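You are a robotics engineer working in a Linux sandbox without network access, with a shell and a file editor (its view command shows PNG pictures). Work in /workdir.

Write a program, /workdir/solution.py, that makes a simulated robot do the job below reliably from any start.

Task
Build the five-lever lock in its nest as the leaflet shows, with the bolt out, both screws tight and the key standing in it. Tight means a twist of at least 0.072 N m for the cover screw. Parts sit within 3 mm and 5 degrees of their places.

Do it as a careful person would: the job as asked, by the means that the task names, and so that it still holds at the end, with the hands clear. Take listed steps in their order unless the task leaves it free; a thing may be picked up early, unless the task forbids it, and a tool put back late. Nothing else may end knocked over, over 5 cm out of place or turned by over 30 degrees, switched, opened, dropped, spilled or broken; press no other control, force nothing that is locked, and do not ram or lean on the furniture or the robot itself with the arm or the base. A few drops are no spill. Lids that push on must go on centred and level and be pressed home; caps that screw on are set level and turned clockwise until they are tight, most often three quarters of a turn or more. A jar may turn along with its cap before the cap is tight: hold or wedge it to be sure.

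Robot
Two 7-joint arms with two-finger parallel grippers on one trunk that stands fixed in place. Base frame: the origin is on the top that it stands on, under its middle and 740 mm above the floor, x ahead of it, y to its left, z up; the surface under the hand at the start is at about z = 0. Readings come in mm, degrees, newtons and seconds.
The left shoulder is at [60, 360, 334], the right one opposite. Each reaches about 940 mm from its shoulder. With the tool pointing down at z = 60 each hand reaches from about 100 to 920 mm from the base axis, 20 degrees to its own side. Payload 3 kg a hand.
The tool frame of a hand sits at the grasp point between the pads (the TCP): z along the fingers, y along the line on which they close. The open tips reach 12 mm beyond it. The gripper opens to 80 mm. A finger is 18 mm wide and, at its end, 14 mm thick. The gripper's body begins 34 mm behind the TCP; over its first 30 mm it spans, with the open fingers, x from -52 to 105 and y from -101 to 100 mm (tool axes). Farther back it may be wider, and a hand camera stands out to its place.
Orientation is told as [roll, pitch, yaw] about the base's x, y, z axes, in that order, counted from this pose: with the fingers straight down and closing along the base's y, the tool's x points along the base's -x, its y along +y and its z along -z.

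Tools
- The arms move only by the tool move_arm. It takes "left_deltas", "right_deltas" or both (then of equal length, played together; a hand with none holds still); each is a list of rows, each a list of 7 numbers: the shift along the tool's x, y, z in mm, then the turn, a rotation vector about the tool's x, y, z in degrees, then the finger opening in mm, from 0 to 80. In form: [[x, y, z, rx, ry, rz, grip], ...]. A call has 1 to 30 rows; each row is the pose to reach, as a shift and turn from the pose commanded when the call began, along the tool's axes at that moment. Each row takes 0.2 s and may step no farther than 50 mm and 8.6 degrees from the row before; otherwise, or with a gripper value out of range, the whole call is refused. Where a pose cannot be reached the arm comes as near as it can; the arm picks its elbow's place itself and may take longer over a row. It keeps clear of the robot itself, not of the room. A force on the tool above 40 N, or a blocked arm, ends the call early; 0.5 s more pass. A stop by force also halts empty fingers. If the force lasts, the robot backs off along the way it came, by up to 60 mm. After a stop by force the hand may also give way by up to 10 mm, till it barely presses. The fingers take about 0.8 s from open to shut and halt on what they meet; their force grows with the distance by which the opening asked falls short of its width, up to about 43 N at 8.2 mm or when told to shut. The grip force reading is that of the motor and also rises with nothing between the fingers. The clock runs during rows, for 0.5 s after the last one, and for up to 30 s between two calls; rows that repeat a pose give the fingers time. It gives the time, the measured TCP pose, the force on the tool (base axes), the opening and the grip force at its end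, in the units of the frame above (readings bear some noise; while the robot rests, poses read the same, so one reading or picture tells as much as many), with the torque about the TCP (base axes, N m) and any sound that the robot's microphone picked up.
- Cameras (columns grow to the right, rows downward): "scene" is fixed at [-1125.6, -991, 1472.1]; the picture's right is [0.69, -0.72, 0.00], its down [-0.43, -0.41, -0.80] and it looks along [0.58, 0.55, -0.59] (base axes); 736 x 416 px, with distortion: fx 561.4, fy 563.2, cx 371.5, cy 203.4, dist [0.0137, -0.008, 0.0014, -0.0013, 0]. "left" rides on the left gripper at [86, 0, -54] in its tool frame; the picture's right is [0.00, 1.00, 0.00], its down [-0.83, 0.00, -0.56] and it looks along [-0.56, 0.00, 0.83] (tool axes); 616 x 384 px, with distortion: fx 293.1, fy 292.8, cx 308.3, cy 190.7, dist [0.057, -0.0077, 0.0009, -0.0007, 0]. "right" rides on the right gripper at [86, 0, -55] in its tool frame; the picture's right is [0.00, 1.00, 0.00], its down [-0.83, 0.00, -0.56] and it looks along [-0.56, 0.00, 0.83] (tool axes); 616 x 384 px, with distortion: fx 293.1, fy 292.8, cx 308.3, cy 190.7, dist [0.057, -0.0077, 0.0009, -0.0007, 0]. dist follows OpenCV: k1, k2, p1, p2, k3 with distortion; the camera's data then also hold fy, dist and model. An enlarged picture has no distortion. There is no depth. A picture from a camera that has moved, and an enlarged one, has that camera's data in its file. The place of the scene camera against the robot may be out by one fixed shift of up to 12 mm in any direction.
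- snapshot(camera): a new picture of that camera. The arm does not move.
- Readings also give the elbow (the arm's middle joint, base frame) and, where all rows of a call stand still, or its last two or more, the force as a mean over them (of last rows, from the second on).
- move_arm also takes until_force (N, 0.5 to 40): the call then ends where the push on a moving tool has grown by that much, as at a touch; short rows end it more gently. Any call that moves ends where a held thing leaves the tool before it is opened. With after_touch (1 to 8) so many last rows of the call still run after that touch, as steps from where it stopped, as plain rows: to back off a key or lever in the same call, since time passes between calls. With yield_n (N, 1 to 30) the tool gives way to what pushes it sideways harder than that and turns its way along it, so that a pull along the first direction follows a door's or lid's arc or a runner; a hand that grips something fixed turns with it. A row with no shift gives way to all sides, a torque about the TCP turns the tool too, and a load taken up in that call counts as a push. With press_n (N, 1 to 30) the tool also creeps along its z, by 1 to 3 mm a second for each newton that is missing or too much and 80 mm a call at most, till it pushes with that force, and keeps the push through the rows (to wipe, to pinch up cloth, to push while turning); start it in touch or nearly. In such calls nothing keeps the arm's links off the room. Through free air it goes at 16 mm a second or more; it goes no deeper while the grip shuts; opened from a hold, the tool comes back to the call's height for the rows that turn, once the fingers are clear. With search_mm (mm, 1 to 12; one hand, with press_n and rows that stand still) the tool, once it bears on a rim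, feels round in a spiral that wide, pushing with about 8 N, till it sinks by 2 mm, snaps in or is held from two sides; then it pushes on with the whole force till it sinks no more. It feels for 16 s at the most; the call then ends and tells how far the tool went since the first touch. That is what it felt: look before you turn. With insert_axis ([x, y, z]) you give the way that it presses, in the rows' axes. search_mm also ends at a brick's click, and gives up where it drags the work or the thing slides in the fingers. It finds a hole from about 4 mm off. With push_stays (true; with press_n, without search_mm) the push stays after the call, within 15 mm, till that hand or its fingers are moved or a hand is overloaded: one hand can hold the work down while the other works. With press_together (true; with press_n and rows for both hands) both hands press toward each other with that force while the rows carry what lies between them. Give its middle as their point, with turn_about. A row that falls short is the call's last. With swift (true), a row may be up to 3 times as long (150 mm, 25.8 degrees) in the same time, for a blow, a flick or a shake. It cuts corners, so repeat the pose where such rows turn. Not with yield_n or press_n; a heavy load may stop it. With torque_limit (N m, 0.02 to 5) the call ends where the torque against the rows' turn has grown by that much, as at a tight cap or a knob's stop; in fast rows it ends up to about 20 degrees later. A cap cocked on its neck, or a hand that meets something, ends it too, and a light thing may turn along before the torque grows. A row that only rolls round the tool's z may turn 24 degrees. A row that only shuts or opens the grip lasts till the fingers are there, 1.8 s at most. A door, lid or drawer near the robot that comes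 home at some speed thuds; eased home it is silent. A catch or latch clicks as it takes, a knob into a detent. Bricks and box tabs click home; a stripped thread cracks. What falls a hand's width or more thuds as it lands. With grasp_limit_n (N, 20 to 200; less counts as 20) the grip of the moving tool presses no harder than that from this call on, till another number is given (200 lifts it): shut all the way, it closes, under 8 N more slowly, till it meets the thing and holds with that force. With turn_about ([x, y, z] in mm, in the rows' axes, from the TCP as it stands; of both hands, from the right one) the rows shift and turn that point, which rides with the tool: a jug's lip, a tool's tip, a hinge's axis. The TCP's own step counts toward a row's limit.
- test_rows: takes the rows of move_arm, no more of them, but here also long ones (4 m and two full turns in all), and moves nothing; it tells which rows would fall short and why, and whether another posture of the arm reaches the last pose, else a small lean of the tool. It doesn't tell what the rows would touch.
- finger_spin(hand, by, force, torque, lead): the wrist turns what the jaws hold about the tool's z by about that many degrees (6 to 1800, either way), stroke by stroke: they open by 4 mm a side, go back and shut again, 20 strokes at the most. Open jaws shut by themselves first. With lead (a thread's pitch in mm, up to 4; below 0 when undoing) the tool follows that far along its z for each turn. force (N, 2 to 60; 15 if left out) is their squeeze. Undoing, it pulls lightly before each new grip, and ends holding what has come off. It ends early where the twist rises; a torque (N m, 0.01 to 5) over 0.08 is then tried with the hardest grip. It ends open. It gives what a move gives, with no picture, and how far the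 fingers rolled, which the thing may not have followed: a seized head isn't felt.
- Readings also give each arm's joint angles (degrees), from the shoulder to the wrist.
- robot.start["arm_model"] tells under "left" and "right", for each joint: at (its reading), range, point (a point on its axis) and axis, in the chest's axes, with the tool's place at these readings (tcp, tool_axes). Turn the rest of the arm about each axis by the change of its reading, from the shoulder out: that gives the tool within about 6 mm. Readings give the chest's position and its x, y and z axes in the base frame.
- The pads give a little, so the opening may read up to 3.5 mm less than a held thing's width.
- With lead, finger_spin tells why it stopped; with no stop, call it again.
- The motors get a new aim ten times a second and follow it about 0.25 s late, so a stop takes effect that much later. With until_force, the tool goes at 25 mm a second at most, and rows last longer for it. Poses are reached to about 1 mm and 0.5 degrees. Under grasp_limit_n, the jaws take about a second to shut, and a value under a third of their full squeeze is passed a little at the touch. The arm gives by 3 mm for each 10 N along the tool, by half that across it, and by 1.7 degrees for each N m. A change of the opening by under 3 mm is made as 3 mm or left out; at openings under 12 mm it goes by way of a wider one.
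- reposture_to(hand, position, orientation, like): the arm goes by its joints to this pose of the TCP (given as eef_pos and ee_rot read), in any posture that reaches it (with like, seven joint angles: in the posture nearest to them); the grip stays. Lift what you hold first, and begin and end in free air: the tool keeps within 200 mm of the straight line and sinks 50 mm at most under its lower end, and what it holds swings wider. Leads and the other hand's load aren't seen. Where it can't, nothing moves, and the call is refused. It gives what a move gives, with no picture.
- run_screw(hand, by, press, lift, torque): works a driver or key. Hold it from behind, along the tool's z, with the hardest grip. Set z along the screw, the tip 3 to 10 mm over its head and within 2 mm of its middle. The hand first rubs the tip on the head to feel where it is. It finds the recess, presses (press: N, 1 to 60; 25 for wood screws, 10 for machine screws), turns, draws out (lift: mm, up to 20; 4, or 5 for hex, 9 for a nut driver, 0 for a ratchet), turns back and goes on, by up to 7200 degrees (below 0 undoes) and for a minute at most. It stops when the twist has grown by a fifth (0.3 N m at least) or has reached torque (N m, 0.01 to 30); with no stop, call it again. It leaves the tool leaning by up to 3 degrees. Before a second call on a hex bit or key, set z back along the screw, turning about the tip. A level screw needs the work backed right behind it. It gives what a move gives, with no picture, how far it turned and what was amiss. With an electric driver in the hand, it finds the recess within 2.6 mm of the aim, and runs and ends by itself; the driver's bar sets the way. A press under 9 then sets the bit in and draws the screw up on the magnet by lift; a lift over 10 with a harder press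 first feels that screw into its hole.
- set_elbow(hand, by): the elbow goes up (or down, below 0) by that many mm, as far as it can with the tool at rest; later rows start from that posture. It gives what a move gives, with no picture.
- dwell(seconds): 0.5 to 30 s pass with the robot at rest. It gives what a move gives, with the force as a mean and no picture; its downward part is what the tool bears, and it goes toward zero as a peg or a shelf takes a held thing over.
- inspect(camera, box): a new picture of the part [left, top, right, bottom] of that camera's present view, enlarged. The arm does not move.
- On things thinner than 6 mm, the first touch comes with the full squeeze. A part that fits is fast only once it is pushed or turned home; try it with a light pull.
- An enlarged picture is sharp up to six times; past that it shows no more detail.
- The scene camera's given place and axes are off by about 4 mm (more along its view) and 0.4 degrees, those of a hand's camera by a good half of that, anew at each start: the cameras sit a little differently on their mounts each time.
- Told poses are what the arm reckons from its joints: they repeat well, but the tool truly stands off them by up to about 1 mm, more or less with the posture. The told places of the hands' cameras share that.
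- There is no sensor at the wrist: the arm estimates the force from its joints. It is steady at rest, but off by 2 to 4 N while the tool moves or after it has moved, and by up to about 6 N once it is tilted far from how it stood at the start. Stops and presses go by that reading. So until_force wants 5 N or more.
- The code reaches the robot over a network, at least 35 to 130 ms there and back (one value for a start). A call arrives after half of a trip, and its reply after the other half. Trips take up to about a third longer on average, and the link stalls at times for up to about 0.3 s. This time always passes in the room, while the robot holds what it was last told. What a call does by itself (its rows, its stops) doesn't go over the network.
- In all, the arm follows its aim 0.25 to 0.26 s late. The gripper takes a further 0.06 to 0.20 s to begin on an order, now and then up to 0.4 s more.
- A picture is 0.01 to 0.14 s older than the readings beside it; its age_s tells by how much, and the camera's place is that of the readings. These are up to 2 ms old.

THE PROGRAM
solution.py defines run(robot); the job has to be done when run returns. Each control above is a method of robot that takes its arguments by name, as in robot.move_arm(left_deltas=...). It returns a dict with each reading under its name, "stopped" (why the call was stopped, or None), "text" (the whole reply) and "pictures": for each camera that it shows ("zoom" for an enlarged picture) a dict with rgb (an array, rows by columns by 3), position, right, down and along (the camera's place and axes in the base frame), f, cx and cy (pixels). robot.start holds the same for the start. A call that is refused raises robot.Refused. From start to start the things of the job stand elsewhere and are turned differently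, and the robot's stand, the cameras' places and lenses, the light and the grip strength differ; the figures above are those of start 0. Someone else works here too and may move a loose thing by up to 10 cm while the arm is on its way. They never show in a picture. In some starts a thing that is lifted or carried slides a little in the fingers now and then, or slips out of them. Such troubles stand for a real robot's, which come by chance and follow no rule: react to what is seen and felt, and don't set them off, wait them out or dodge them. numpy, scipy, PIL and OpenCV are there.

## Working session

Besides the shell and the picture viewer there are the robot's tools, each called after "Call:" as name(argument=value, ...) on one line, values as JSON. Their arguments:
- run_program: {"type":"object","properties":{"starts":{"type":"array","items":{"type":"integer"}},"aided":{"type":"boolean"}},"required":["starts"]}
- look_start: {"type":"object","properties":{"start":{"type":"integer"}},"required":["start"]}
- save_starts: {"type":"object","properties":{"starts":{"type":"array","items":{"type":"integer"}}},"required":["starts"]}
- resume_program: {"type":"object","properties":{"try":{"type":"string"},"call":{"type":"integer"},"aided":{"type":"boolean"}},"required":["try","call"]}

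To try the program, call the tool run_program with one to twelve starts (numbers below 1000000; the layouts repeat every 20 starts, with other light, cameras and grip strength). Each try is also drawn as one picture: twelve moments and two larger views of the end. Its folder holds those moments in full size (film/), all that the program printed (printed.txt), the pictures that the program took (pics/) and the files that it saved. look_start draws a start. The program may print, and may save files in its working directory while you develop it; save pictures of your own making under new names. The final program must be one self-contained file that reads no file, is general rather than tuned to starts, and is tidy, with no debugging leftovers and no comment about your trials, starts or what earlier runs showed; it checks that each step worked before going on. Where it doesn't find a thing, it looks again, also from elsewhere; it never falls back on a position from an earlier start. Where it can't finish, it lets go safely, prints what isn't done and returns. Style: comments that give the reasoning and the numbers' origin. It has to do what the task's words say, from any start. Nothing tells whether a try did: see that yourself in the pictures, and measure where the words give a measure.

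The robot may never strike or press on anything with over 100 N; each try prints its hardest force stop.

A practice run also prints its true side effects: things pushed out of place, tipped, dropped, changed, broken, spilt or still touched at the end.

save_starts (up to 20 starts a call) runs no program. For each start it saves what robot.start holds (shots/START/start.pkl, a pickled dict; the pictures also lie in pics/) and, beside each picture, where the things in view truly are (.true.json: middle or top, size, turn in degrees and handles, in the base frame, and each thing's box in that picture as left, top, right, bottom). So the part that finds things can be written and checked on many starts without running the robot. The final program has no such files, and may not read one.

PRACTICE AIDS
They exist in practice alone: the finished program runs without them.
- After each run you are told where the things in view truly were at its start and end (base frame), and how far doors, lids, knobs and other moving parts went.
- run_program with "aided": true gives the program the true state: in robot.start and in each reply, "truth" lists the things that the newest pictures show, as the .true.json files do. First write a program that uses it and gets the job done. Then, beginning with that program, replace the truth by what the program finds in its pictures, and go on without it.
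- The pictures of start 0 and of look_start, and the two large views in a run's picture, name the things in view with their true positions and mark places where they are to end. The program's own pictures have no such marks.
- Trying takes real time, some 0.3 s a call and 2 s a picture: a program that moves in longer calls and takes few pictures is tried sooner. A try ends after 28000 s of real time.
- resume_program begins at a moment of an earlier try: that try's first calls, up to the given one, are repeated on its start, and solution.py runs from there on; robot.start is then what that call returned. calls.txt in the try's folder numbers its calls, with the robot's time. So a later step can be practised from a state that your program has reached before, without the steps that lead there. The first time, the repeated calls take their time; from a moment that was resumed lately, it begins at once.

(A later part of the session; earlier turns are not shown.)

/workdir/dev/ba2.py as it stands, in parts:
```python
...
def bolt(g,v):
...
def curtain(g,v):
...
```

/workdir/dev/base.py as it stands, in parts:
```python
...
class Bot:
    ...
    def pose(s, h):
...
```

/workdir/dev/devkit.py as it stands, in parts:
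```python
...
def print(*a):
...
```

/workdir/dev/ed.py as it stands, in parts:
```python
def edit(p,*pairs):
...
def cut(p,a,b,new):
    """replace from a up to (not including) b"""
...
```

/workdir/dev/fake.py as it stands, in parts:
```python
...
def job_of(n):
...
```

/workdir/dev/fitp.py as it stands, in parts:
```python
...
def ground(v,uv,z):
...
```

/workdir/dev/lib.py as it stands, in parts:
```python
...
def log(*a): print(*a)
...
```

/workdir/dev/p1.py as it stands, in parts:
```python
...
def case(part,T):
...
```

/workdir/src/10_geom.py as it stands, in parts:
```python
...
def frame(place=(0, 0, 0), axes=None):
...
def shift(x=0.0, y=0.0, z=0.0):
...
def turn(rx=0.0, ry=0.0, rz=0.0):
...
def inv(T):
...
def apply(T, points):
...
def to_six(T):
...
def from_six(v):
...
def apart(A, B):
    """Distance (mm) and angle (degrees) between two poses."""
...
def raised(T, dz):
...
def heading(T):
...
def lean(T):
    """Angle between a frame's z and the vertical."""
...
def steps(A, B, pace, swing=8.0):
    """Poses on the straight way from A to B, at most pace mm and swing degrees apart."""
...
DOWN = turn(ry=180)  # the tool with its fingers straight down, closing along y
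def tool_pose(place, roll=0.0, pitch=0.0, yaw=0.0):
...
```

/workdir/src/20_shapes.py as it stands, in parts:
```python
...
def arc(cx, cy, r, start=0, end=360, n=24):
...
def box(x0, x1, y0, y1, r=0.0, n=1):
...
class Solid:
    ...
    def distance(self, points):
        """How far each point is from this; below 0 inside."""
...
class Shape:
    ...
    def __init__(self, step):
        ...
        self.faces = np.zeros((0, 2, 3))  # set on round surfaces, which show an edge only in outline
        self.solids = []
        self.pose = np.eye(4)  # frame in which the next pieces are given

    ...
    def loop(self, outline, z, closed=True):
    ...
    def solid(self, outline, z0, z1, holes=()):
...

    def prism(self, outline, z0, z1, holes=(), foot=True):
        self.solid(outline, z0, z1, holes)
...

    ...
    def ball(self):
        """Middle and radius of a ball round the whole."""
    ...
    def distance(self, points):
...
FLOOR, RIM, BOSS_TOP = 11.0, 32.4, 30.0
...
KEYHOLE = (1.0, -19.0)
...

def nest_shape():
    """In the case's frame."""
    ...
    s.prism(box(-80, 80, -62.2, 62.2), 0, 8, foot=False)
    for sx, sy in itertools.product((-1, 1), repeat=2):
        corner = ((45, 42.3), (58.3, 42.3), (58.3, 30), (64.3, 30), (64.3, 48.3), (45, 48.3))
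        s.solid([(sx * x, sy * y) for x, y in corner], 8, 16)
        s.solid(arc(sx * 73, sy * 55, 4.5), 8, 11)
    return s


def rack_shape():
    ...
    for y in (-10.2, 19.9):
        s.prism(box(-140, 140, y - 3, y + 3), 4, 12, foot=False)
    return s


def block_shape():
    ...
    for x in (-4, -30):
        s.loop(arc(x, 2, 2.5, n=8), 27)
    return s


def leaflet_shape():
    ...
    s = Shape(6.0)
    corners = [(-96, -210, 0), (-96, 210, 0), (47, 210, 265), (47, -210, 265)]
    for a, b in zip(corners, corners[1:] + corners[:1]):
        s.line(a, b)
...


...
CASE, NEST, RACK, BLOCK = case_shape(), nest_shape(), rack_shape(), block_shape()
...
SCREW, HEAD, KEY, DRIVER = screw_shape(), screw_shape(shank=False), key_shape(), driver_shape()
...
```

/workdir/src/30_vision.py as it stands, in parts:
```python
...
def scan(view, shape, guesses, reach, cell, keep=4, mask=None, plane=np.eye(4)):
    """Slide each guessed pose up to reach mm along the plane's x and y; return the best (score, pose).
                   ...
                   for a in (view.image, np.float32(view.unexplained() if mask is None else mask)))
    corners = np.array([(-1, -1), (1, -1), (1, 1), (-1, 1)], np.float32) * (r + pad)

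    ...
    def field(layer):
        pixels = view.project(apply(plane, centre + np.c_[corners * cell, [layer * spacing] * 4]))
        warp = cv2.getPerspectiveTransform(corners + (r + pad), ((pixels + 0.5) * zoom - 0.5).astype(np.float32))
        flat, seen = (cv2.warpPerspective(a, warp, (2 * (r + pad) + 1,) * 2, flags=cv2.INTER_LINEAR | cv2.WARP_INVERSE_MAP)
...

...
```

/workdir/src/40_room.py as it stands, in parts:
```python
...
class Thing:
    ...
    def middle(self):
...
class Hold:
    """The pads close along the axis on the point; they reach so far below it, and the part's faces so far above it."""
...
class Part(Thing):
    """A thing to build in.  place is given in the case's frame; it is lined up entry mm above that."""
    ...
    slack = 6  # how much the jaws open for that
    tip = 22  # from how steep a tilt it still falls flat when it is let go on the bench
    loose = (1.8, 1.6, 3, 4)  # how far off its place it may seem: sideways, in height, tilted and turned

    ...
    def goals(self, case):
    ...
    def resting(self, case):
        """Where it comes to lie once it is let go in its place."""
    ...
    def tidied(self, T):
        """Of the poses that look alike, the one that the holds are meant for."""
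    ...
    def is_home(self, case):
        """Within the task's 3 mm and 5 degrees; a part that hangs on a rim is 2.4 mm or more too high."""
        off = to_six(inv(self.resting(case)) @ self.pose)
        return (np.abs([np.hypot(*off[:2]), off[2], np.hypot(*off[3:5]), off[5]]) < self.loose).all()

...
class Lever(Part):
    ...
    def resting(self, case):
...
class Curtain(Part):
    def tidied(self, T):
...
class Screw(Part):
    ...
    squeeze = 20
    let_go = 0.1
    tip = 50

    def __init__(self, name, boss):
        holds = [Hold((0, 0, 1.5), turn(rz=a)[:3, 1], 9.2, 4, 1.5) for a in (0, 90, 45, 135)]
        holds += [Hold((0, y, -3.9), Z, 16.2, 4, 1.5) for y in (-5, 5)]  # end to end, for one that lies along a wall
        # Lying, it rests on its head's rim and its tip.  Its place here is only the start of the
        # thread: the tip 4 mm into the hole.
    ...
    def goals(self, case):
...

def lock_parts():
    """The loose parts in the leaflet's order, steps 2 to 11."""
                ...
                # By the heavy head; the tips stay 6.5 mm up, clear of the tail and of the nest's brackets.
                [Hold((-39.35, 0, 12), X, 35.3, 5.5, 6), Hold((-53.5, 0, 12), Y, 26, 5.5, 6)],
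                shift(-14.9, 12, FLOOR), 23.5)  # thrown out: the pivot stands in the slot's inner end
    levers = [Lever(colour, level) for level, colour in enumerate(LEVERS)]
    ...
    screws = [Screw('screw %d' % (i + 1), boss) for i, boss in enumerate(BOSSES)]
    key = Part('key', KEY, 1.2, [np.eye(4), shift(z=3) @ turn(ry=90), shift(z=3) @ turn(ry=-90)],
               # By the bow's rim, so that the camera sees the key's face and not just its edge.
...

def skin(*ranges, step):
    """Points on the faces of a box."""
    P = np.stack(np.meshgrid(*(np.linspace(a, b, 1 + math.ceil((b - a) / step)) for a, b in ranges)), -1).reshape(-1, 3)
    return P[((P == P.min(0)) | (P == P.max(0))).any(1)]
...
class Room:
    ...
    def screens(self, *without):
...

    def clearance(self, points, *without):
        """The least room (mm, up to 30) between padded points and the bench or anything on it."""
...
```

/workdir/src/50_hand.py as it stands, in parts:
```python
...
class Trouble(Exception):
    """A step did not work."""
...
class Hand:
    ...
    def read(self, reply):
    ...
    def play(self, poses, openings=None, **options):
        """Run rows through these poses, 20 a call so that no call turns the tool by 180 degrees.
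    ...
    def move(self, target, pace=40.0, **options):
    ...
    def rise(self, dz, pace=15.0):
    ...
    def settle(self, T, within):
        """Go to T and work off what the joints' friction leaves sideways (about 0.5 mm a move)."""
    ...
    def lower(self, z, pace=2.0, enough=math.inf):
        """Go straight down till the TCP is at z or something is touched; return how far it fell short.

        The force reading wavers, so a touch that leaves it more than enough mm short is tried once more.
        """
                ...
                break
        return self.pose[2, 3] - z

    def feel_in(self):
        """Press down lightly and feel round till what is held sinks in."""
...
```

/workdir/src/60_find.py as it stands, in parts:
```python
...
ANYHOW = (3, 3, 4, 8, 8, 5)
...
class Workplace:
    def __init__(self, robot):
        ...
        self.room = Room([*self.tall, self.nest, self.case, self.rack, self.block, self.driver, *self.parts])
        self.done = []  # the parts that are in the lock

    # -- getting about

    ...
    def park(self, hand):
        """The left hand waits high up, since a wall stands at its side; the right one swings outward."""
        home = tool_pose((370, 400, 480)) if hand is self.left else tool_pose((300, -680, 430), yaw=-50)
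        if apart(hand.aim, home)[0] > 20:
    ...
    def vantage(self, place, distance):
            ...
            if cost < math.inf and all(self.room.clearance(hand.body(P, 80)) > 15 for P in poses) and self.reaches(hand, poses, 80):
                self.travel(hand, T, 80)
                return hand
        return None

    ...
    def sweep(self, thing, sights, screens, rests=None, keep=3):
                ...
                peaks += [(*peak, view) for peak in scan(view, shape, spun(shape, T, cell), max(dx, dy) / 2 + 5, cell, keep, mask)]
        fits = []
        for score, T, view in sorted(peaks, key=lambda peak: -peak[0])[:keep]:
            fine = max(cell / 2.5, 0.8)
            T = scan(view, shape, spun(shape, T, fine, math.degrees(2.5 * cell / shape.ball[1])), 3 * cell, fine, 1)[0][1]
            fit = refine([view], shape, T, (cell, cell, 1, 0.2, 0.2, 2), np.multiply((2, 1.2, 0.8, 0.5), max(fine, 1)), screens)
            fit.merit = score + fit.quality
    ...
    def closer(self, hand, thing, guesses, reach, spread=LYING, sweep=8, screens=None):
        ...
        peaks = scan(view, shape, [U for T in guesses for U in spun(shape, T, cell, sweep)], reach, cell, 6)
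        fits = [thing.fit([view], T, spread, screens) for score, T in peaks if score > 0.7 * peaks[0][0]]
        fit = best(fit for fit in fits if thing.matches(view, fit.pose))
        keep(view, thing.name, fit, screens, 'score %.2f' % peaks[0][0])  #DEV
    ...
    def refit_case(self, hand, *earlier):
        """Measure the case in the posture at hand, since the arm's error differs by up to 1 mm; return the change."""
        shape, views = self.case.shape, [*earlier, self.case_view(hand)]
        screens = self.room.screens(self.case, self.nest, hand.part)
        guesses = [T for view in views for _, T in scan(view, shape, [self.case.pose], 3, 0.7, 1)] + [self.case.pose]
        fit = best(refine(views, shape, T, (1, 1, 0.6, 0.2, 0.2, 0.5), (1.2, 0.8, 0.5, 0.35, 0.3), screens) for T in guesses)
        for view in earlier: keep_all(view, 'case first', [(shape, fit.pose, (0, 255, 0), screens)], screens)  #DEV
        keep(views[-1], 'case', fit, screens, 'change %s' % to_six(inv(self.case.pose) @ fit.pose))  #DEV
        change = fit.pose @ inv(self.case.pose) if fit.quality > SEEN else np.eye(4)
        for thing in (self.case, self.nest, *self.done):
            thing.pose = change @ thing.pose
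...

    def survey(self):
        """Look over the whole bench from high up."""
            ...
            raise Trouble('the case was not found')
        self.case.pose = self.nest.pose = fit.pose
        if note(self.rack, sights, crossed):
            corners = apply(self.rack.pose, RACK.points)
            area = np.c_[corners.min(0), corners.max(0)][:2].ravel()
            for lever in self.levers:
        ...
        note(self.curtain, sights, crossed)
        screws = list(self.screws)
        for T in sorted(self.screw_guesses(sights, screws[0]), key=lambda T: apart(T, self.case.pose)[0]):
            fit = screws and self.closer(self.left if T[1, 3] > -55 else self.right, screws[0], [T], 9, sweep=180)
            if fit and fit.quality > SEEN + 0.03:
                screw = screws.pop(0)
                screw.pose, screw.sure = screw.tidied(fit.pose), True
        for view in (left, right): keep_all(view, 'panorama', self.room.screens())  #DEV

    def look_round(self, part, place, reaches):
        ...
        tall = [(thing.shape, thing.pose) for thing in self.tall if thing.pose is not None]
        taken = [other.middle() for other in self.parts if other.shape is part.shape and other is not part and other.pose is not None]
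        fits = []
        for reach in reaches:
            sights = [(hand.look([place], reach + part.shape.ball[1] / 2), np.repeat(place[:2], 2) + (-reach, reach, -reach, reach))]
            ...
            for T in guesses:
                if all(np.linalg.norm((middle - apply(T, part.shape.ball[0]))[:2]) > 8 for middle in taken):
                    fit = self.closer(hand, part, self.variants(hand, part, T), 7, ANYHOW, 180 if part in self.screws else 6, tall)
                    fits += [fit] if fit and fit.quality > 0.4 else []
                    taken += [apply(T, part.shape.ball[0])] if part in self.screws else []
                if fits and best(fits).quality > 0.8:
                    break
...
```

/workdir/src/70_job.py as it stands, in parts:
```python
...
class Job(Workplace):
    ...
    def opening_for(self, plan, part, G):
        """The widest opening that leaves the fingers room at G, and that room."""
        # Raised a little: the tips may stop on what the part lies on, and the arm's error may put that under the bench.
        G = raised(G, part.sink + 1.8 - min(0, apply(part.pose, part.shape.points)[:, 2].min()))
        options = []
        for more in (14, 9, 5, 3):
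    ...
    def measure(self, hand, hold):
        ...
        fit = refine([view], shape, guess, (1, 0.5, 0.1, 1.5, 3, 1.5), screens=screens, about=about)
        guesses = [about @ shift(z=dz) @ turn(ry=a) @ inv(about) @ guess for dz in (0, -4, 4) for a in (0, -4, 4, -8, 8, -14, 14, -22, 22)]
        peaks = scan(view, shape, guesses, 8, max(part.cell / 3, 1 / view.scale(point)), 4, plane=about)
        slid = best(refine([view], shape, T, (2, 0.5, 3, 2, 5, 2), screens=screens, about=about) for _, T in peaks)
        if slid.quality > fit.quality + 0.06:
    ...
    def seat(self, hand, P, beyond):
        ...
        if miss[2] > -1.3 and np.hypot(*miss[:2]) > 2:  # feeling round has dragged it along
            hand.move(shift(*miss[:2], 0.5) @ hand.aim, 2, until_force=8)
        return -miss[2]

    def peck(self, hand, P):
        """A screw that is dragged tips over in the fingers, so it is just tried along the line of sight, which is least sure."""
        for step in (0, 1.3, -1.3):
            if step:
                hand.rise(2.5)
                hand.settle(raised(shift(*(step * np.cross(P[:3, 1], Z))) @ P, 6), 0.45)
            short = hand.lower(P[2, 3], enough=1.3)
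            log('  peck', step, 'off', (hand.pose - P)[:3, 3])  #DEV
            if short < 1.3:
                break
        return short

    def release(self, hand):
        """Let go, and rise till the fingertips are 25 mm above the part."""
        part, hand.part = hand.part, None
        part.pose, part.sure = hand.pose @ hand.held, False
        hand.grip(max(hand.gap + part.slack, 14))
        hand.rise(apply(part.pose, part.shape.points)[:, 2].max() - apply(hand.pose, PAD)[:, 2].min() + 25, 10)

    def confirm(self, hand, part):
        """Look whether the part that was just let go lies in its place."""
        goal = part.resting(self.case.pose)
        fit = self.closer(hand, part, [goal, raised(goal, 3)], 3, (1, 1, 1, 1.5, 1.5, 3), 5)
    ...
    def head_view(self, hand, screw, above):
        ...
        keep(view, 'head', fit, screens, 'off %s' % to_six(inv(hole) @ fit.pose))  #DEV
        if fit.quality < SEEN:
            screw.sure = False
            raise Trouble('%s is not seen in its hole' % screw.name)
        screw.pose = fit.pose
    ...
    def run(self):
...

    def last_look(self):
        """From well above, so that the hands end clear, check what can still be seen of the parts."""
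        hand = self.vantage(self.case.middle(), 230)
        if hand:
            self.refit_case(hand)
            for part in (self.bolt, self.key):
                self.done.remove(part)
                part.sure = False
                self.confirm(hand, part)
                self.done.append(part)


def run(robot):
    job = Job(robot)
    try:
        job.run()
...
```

```bash
cd /workdir && cp -r src dev/src_v3 && python3 - <<'E'
exec(open('dev/ed.py').read())
# --- shapes: fixings
edit('20_shapes.py',
("def nest_shape():","""def corners(x, y):
    return list(itertools.product((-x, x), (-y, y)))


def nest_shape():"""),
("""    for sx, sy in itertools.product((-1, 1), repeat=2):
        corner""","""    for sx, sy in corners(1, 1):
        corner"""),
("        s.solid(arc(sx * 73, sy * 55, 4.5), 8, 11)\n","    s.fix(corners(73, 55), 8)\n"),
("        s.prism(box(-140, 140, y - 3, y + 3), 4, 12, foot=False)\n","        s.prism(box(-140, 140, y - 3, y + 3), 4, 12, foot=False)\n    s.fix(corners(148, 35), 4)\n"),
("        s.loop(arc(x, 2, 2.5, n=8), 27)\n","        s.loop(arc(x, 2, 2.5, n=8), 27)\n    s.fix(corners(50.5, 11.7), 3.5)\n"),
("        self.solids = []\n","        self.solids, self.fixings = [], []\n"),
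("    def prism(self, outline","""    def fix(self, places, z):
        \"\"\"The heads of the screws that hold it to the bench.\"\"\"
        for x, y in places:
            self.solid(arc(x, y, 4.5), z, z + 3)
            self.fixings.append((x, y, z))

    def prism(self, outline"""),
("""    corners = [(-96, -210, 0), (-96, 210, 0), (47, 210, 265), (47, -210, 265)]
    for a, b in zip(corners, corners[1:] + corners[:1]):""","""    sheet = [(-96, -210, 0), (-96, 210, 0), (47, 210, 265), (47, -210, 265)]
    for a, b in zip(sheet, sheet[1:] + sheet[:1]):"""))
edit('30_vision.py',
("    corners = np.array([(-1, -1), (1, -1), (1, 1), (-1, 1)], np.float32) * (r + pad)","    square = np.array(box(-1, 1, -1, 1), np.float32) * (r + pad)"),
("np.c_[corners * cell,","np.c_[square * cell,"),
("getPerspectiveTransform(corners + (r + pad),","getPerspectiveTransform(square + (r + pad),"))
# --- parts
edit('40_room.py',
("    tip = 22  #","    doubt = 4  # how far it may be seen to have slid along the camera's line of sight\n    tip = 22  #"),
("    let_go = 0.1\n    tip = 50\n","    let_go = 0.1\n    doubt = 0  # it is too small for that\n    tip = 50\n"),
("""        holds += [Hold((0, y, -3.9), Z, 16.2, 4, 1.5) for y in (-5, 5)]  # end to end, for one that lies along a wall
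""","""        holds += [Hold((0, y, -3.7), turn(ry=13)[:3, 2], 16.9, 4, 1.5) for y in (0, -6, 6)]  # end to end, along a wall
"""),
("def lock_parts():",'''class Key(Part):
    """It is taken by the bow's rim, so that the camera sees its face and not just its edge."""
    pitches = (0, 10, 20, -10, 30, 40, -20, 46, -30)
    loose = (2.0, 3.0, 4, 5)  # one that stands on the curtain or the levers is 5 mm or more too high

    def __init__(self):
        super().__init__('key', KEY, 1.2, [np.eye(4), shift(z=3) @ turn(ry=90), shift(z=3) @ turn(ry=-90)],
                         [Hold((0, 0, 63.1), turn(rx=a)[:3, 1], 26, 6, 6) for a in (0, 28, -28)], shift(*KEYHOLE, FLOOR), 36)
        self.flats = self.rests[1:]

    def is_home(self, case):
        """The bit doesn't show once it is in, but it goes in only the right way round."""
        return any(self.within(self.resting(case) @ turn(rz=a)) for a in (0, 180))


def lock_parts():'''),
("""        off = to_six(inv(self.resting(case)) @ self.pose)
        return""","""        return self.within(self.resting(case))

    def within(self, goal):
        off = to_six(inv(goal) @ self.pose)
        return"""),
("""                [Hold((-39.35, 0, 12), X, 35.3, 5.5, 6), Hold((-53.5, 0, 12), Y, 26, 5.5, 6)],
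""","""                # Where the head lies too near the robot, the stump will do.
                [Hold((-39.35, 0, 12), X, 35.3, 5.5, 6), Hold((-53.5, 0, 12), Y, 26, 5.5, 6), Hold((-29, 0, 12), Y, 26, 5.5, 6),
                 Hold((4.2, 0, 10), X, 4, 5.5, 5), Hold((4.2, 0, 10), Y, 4, 5.5, 5)],
"""),
("    def clearance(self, points, *without):",'''    def ground(self, part):
        """The height of what lies under the part's middle."""
        x, y, top = part.middle()
        column = np.array([(x, y, z) for z in np.arange(0, max(top, 1), 0.3)])
        inside = np.any([shape.distance(apply(inv(T), column)) <= 0 for shape, T in self.screens(part)
                         if np.linalg.norm(apply(T, shape.ball[0]) - column[0]) < shape.ball[1] + top] + [column[:, 2] == 0], 0)
        return column[inside, 2].max()

    def clearance(self, points, *without):'''))
cut('40_room.py',"    key = Part('key', KEY","\n\ndef skin","    return bolt, levers, curtain, cover, screws, Key()\n")
# --- hand
cut('50_hand.py','        The force reading wavers, so','        return self.pose[2, 3] - z\n\n    def feel_in','''        The force reading wavers, so after a touch more than enough mm short it goes on while it gains ground.
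        """
        while True:
            before = self.pose[2, 3]
            end = raised(self.aim, z - before)
            near = raised(end, np.clip(before - z, 0, 3))  # a fingertip meets the bench hard unless it creeps
            self.play(steps(self.aim, near, pace) + steps(near, end, 1), until_force=6)
            if self.pose[2, 3] - z < enough or self.pose[2, 3] > before - 0.7:
                break
''')
# --- finding
edit('60_find.py',
("        self.done = []  # the parts that are in the lock\n","        self.done = []  # the parts that are in the lock\n        self.sightings = []  # all poses at which the case has been seen\n"),
("tool_pose((300, -680, 430), yaw=-50)","tool_pose((340, -830, 430), yaw=-55)"),
("""                self.travel(hand, T, 80)
                return hand
""","""                with contextlib.suppress(Trouble):
                    self.travel(hand, T, 80)
                    return hand
"""),
("(cell, cell, 1, 0.2, 0.2, 2)","(cell, cell, 0.1, 0.1, 0.1, 2)"),
("        fits = [thing.fit([view], T, spread, screens) for score, T in peaks if score > 0.7 * peaks[0][0]]\n",
 "        starts = [T for score, T in peaks if score > 0.7 * peaks[0][0]] + guesses[:1]\n        fits = [thing.fit([view], T, spread, screens) for T in starts]\n"),
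("""        \"\"\"Measure the case in the posture at hand, since the arm's error differs by up to 1 mm; return the change.\"\"\"
""","""        \"\"\"Measure the case in the posture at hand, since the arm's error differs by up to 2 mm; return the change.

        The fit starts from the middle of all sightings, so that errors don't add up from one to the next.
        \"\"\"
        usual = np.median(self.sightings, 0)
        usual = frame(usual[:3, 3]) @ turn(rz=heading(usual))
"""),
("        guesses = [T for view in views for _, T in scan(view, shape, [self.case.pose], 3, 0.7, 1)] + [self.case.pose]\n",
 "        guesses = [T for view in views for _, T in scan(view, shape, [usual], 3.5, 0.6, 1)] + [usual]\n"),
("(1, 1, 0.6, 0.2, 0.2, 0.5), (1.2","(1, 1, 0.4, 0.1, 0.1, 0.2), (1.2"),
("        change = fit.pose @ inv(self.case.pose) if fit.quality > SEEN else np.eye(4)\n",
 "        self.sightings.append(fit.pose if fit.quality > SEEN + 0.1 else usual)\n        change = self.sightings[-1] @ inv(self.case.pose)\n"),
("        self.case.pose = self.nest.pose = fit.pose\n","        self.case.pose = self.nest.pose = fit.pose\n        self.sightings.append(fit.pose)\n"),
("""            corners = apply(self.rack.pose, RACK.points)
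            area = np.c_[corners.min(0), corners.max(0)][:2].ravel()""","""            outline = apply(self.rack.pose, RACK.points)
            area = np.c_[outline.min(0), outline.max(0)][:2].ravel()"""),
("""        screws = list(self.screws)
        for T in sorted(self.screw_guesses(sights, screws[0]), key=lambda T: apart(T, self.case.pose)[0]):
            fit = screws and self.closer(self.left if T[1, 3] > -55 else self.right, screws[0], [T], 9, sweep=180)
            if fit and fit.quality > SEEN + 0.03:
                screw = screws.pop(0)
                screw.pose, screw.sure = screw.tidied(fit.pose), True
""","""        for choice in (sights, crossed):
            guesses = [(T, sight[0].hand) for sight in choice for T in self.screw_guesses([sight], self.screws[1])]
            for T, hand in sorted(guesses, key=lambda guess: apart(guess[0], self.case.pose)[0]):
                screw = next((screw for screw in self.screws if screw.pose is None), None)
                if screw and not self.is_other(screw, T, 12):
                    fit = self.closer(hand, screw, [T], 9, sweep=180)
                    if fit and fit.quality > SEEN + 0.03:
                        screw.pose, screw.sure = screw.tidied(fit.pose), True
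"""),
("    def survey(self):",'''    def is_other(self, part, T, within):
        """Whether a screw found at T is likely to be the other one, or one of those that fix things to the bench."""
        others = [screw.middle() for screw in self.screws if screw is not part and screw.pose is not None]
        others += [apply(thing.pose, P) for thing in self.room.things if thing.pose is not None for P in thing.shape.fixings]
        return part in self.screws and any(np.hypot(*(P - apply(T, SCREW.ball[0]))[:2]) < within for P in others)

    def survey(self):'''),
("        if fit.quality < SEEN:\n            return False\n        part.pose, part.sure = part.tidied(fit.pose), True","        if fit.quality < SEEN or self.is_other(part, fit.pose, 6):\n            return False\n        part.pose, part.sure = part.tidied(fit.pose), True"),
("""        taken = [other.middle() for other in self.parts if other.shape is part.shape and other is not part and other.pose is not None]
        fits = []
""","        fits = []\n"),
("""                if all(np.linalg.norm((middle - apply(T, part.shape.ball[0]))[:2]) > 8 for middle in taken):
                    fit = self.closer(hand, part, self.variants(hand, part, T), 7, ANYHOW, 180 if part in self.screws else 6, tall)
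                    fits += [fit] if fit and fit.quality > 0.4 else []
                    taken += [apply(T, part.shape.ball[0])] if part in self.screws else []
""","""                if not self.is_other(part, T, 6):
                    fit = self.closer(hand, part, self.variants(hand, part, T), 7, ANYHOW, 180 if part in self.screws else 6, tall)
                    fits += [fit] if fit and fit.quality > 0.4 and not self.is_other(part, fit.pose, 5) else []
"""))
# --- job
edit('70_job.py',
("""        # Raised a little: the tips may stop on what the part lies on, and the arm's error may put that under the bench.
        G = raised(G, part.sink + 1.8 - min(0, apply(part.pose, part.shape.points)[:, 2].min()))
""","""        # Raised a little: the tips may stop on what the part lies on, and the part may seem sunk into that.
        G = raised(G, part.sink + 1.8 + np.clip(self.room.ground(part) - apply(part.pose, part.shape.points)[:, 2].min(), 0, 3))
"""),
("for dz in (0, -4, 4) for a in","for dz in {0, -part.doubt, part.doubt}\n                   for a in"),
("(2, 0.5, 3, 2, 5, 2)","(2, 0.5, 0.1 + 0.7 * part.doubt, 2, 5, 2)"),
("""            hand.move(shift(*miss[:2], 0.5) @ hand.aim, 2, until_force=8)
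""","""            hand.move(shift(*miss[:2], 1) @ hand.aim, 2)
"""))
cut('70_job.py','    def peck(self, hand, P):','    def release(self','''    def peck(self, hand, P):
        """A screw that is dragged tips over in the fingers, so its hole is found by pecking; return how far it fell short.

        The pecks lie along the line of sight, which is least sure.  The tip stops 4 mm short on the
        cover, and 1.6 mm short in the cover's hole, on the rim of the narrower thread.
        """
        ahead, aside = np.cross(P[:3, 1], Z), P[:3, 1]
        tries, near = [a * ahead for a in (0, 1.5, -1.5, 3, -3, 4.5, -4.5)], False
        while tries:
            step = tries.pop(0)
            if step.any():
                hand.rise(P[2, 3] + 6.5 - hand.pose[2, 3])
                hand.settle(raised(shift(*step) @ P, 6.5), 0.4)
            short = hand.lower(P[2, 3] - 1, enough=1.6) - 1
            log('  peck', step, 'off', (hand.pose - P)[:3, 3])  #DEV
            if short < 0.6:
                return short
            if short < 2.8 and not near:
                tries, near = [step + x * ahead + y * aside for x, y in arc(0, 0, 0.9, n=6)], True
        return short + 0.7

''')
cut('70_job.py','    def last_look(self):','\n\ndef run(robot)','''    def last_look(self):
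        """From well above, so that the hands end clear, check that the bolt is still out."""
        hand = self.vantage(self.case.middle(), 230)
        if hand:
            self.refit_case(hand)
            goal = self.bolt.resting(self.case.pose)
            fit = self.closer(hand, self.bolt, [goal], 8, (3, 3, 0.1, 0.2, 0.2, 2), 2)
            if fit.quality < SEEN or apart(goal, fit.pose)[0] > 3:
                self.done.remove(self.bolt)
                raise Trouble('the bolt is not out')
''')
E
cat > dev/p3.py <<'E'
exec(open('dev/fake.py').read())
def first(job,part,goals,n=1):
    t=time.time(); out=[]
    for plan,G,P in itertools.islice(job.plans(part,goals),n):
        out.append('%s %s hold %s pitch %d yaw %d->%d lean %d cost %.1f room %.1f'%(part.name,plan.hand.side,plan.hold.point,plan.pitch,heading(G@DOWN),heading(P@DOWN),lean(P@DOWN),plan.cost,job.opening_for(plan,part,G)[1]))
    return '\n   '.join(out or ['NONE'])+' (%.1fs)'%(time.time()-t)
if __name__=='__main__':
    job=job_of(10); print(first(job,job.bolt,job.bolt.goals(job.case.pose),6))
    job=job_of(9); s=job.screws[0]; job.curtain.pose=None; s.pose=s.tidied(from_six([383.3,66.7,4.5,73,50,-91.7]))
    print(first(job,s,s.goals(job.case.pose))); t=time.time(); g=job.spare_goals(s,s.flats,s.goals(job.case.pose)); print(time.time()-t); print(first(job,s,g,3))
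    job=job_of(6); s=job.screws[0]; 
    for z in (5,7.4):
        s.pose=s.tidied(from_six([321.7,-110.2,z,25.8,73.9,-32.4])); print(job.room.ground(s))
        g=job.spare_goals(s,s.flats,s.goals(job.case.pose)); print(first(job,s,g,2))
E
export OPENBLAS_NUM_THREADS=1; python3 dev/p3.py
```

```text
bolt right hold (-39.35, 0, 12) pitch 46 yaw 16->-180 lean 45 cost 5.7 room 6.3
   bolt left hold (-39.35, 0, 12) pitch 46 yaw 16->-180 lean 45 cost 5.8 room 6.3
   bolt left hold (-39.35, 0, 12) pitch 40 yaw 16->-180 lean 39 cost 6.1 room 2.1
   bolt left hold (4.2, 0, 10) pitch 0 yaw -163->0 lean 0 cost 6.8 room 3.0
   bolt left hold (4.2, 0, 10) pitch -10 yaw -163->0 lean 9 cost 7.4 room 5.7
   bolt right hold (-39.35, 0, 12) pitch 40 yaw 16->-180 lean 39 cost 7.5 room 2.1 (0.9s)
NONE (1.8s)
8.952131509780884
screw 1 right hold (0, 0, -3.7) pitch 50 yaw -21->-30 lean 50 cost 10.7 room 1.8
   screw 1 left hold (0, 0, -3.7) pitch 50 yaw -21->-30 lean 50 cost 10.7 room 1.8
   screw 1 left hold (0, 0, -3.7) pitch 50 yaw -21->-60 lean 50 cost 10.8 room 1.8 (2.1s)
2.1
screw 1 right hold (0, 0, 1.5) pitch 50 yaw -38->-30 lean 49 cost 4.2 room 2.0
   screw 1 right hold (0, 0, 1.5) pitch 50 yaw -38->-59 lean 49 cost 4.3 room 2.0 (0.6s)
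2.1
screw 1 right hold (0, 0, 1.5) pitch 50 yaw -38->-30 lean 49 cost 3.7 room 2.5
   screw 1 right hold (0, 0, 1.5) pitch 50 yaw -38->-59 lean 49 cost 3.7 room 2.5 (0.6s)
```

```bash
cd /workdir && export OPENBLAS_NUM_THREADS=1 && cat dev/mk.sh && dev/mk.sh && python -m pyflakes solution.py | head -20; wc -l src/*.py solution.py; ls
```

```text
#!/bin/bash
# dev build: sources with their #DEV lines, and the helpers
cd /workdir; cat src/[1-7]*.py dev/devkit.py "$@" > solution.py; python3 -m py_compile solution.py
    89 src/10_geom.py
   338 src/20_shapes.py
   276 src/30_vision.py
   282 src/40_room.py
   275 src/50_hand.py
   341 src/60_find.py
   482 src/70_job.py
  2144 solution.py
  4227 total
__pycache__
dev
pics
runs
shots
solution.py
src
start0
python3.13: No module named pyflakes
```

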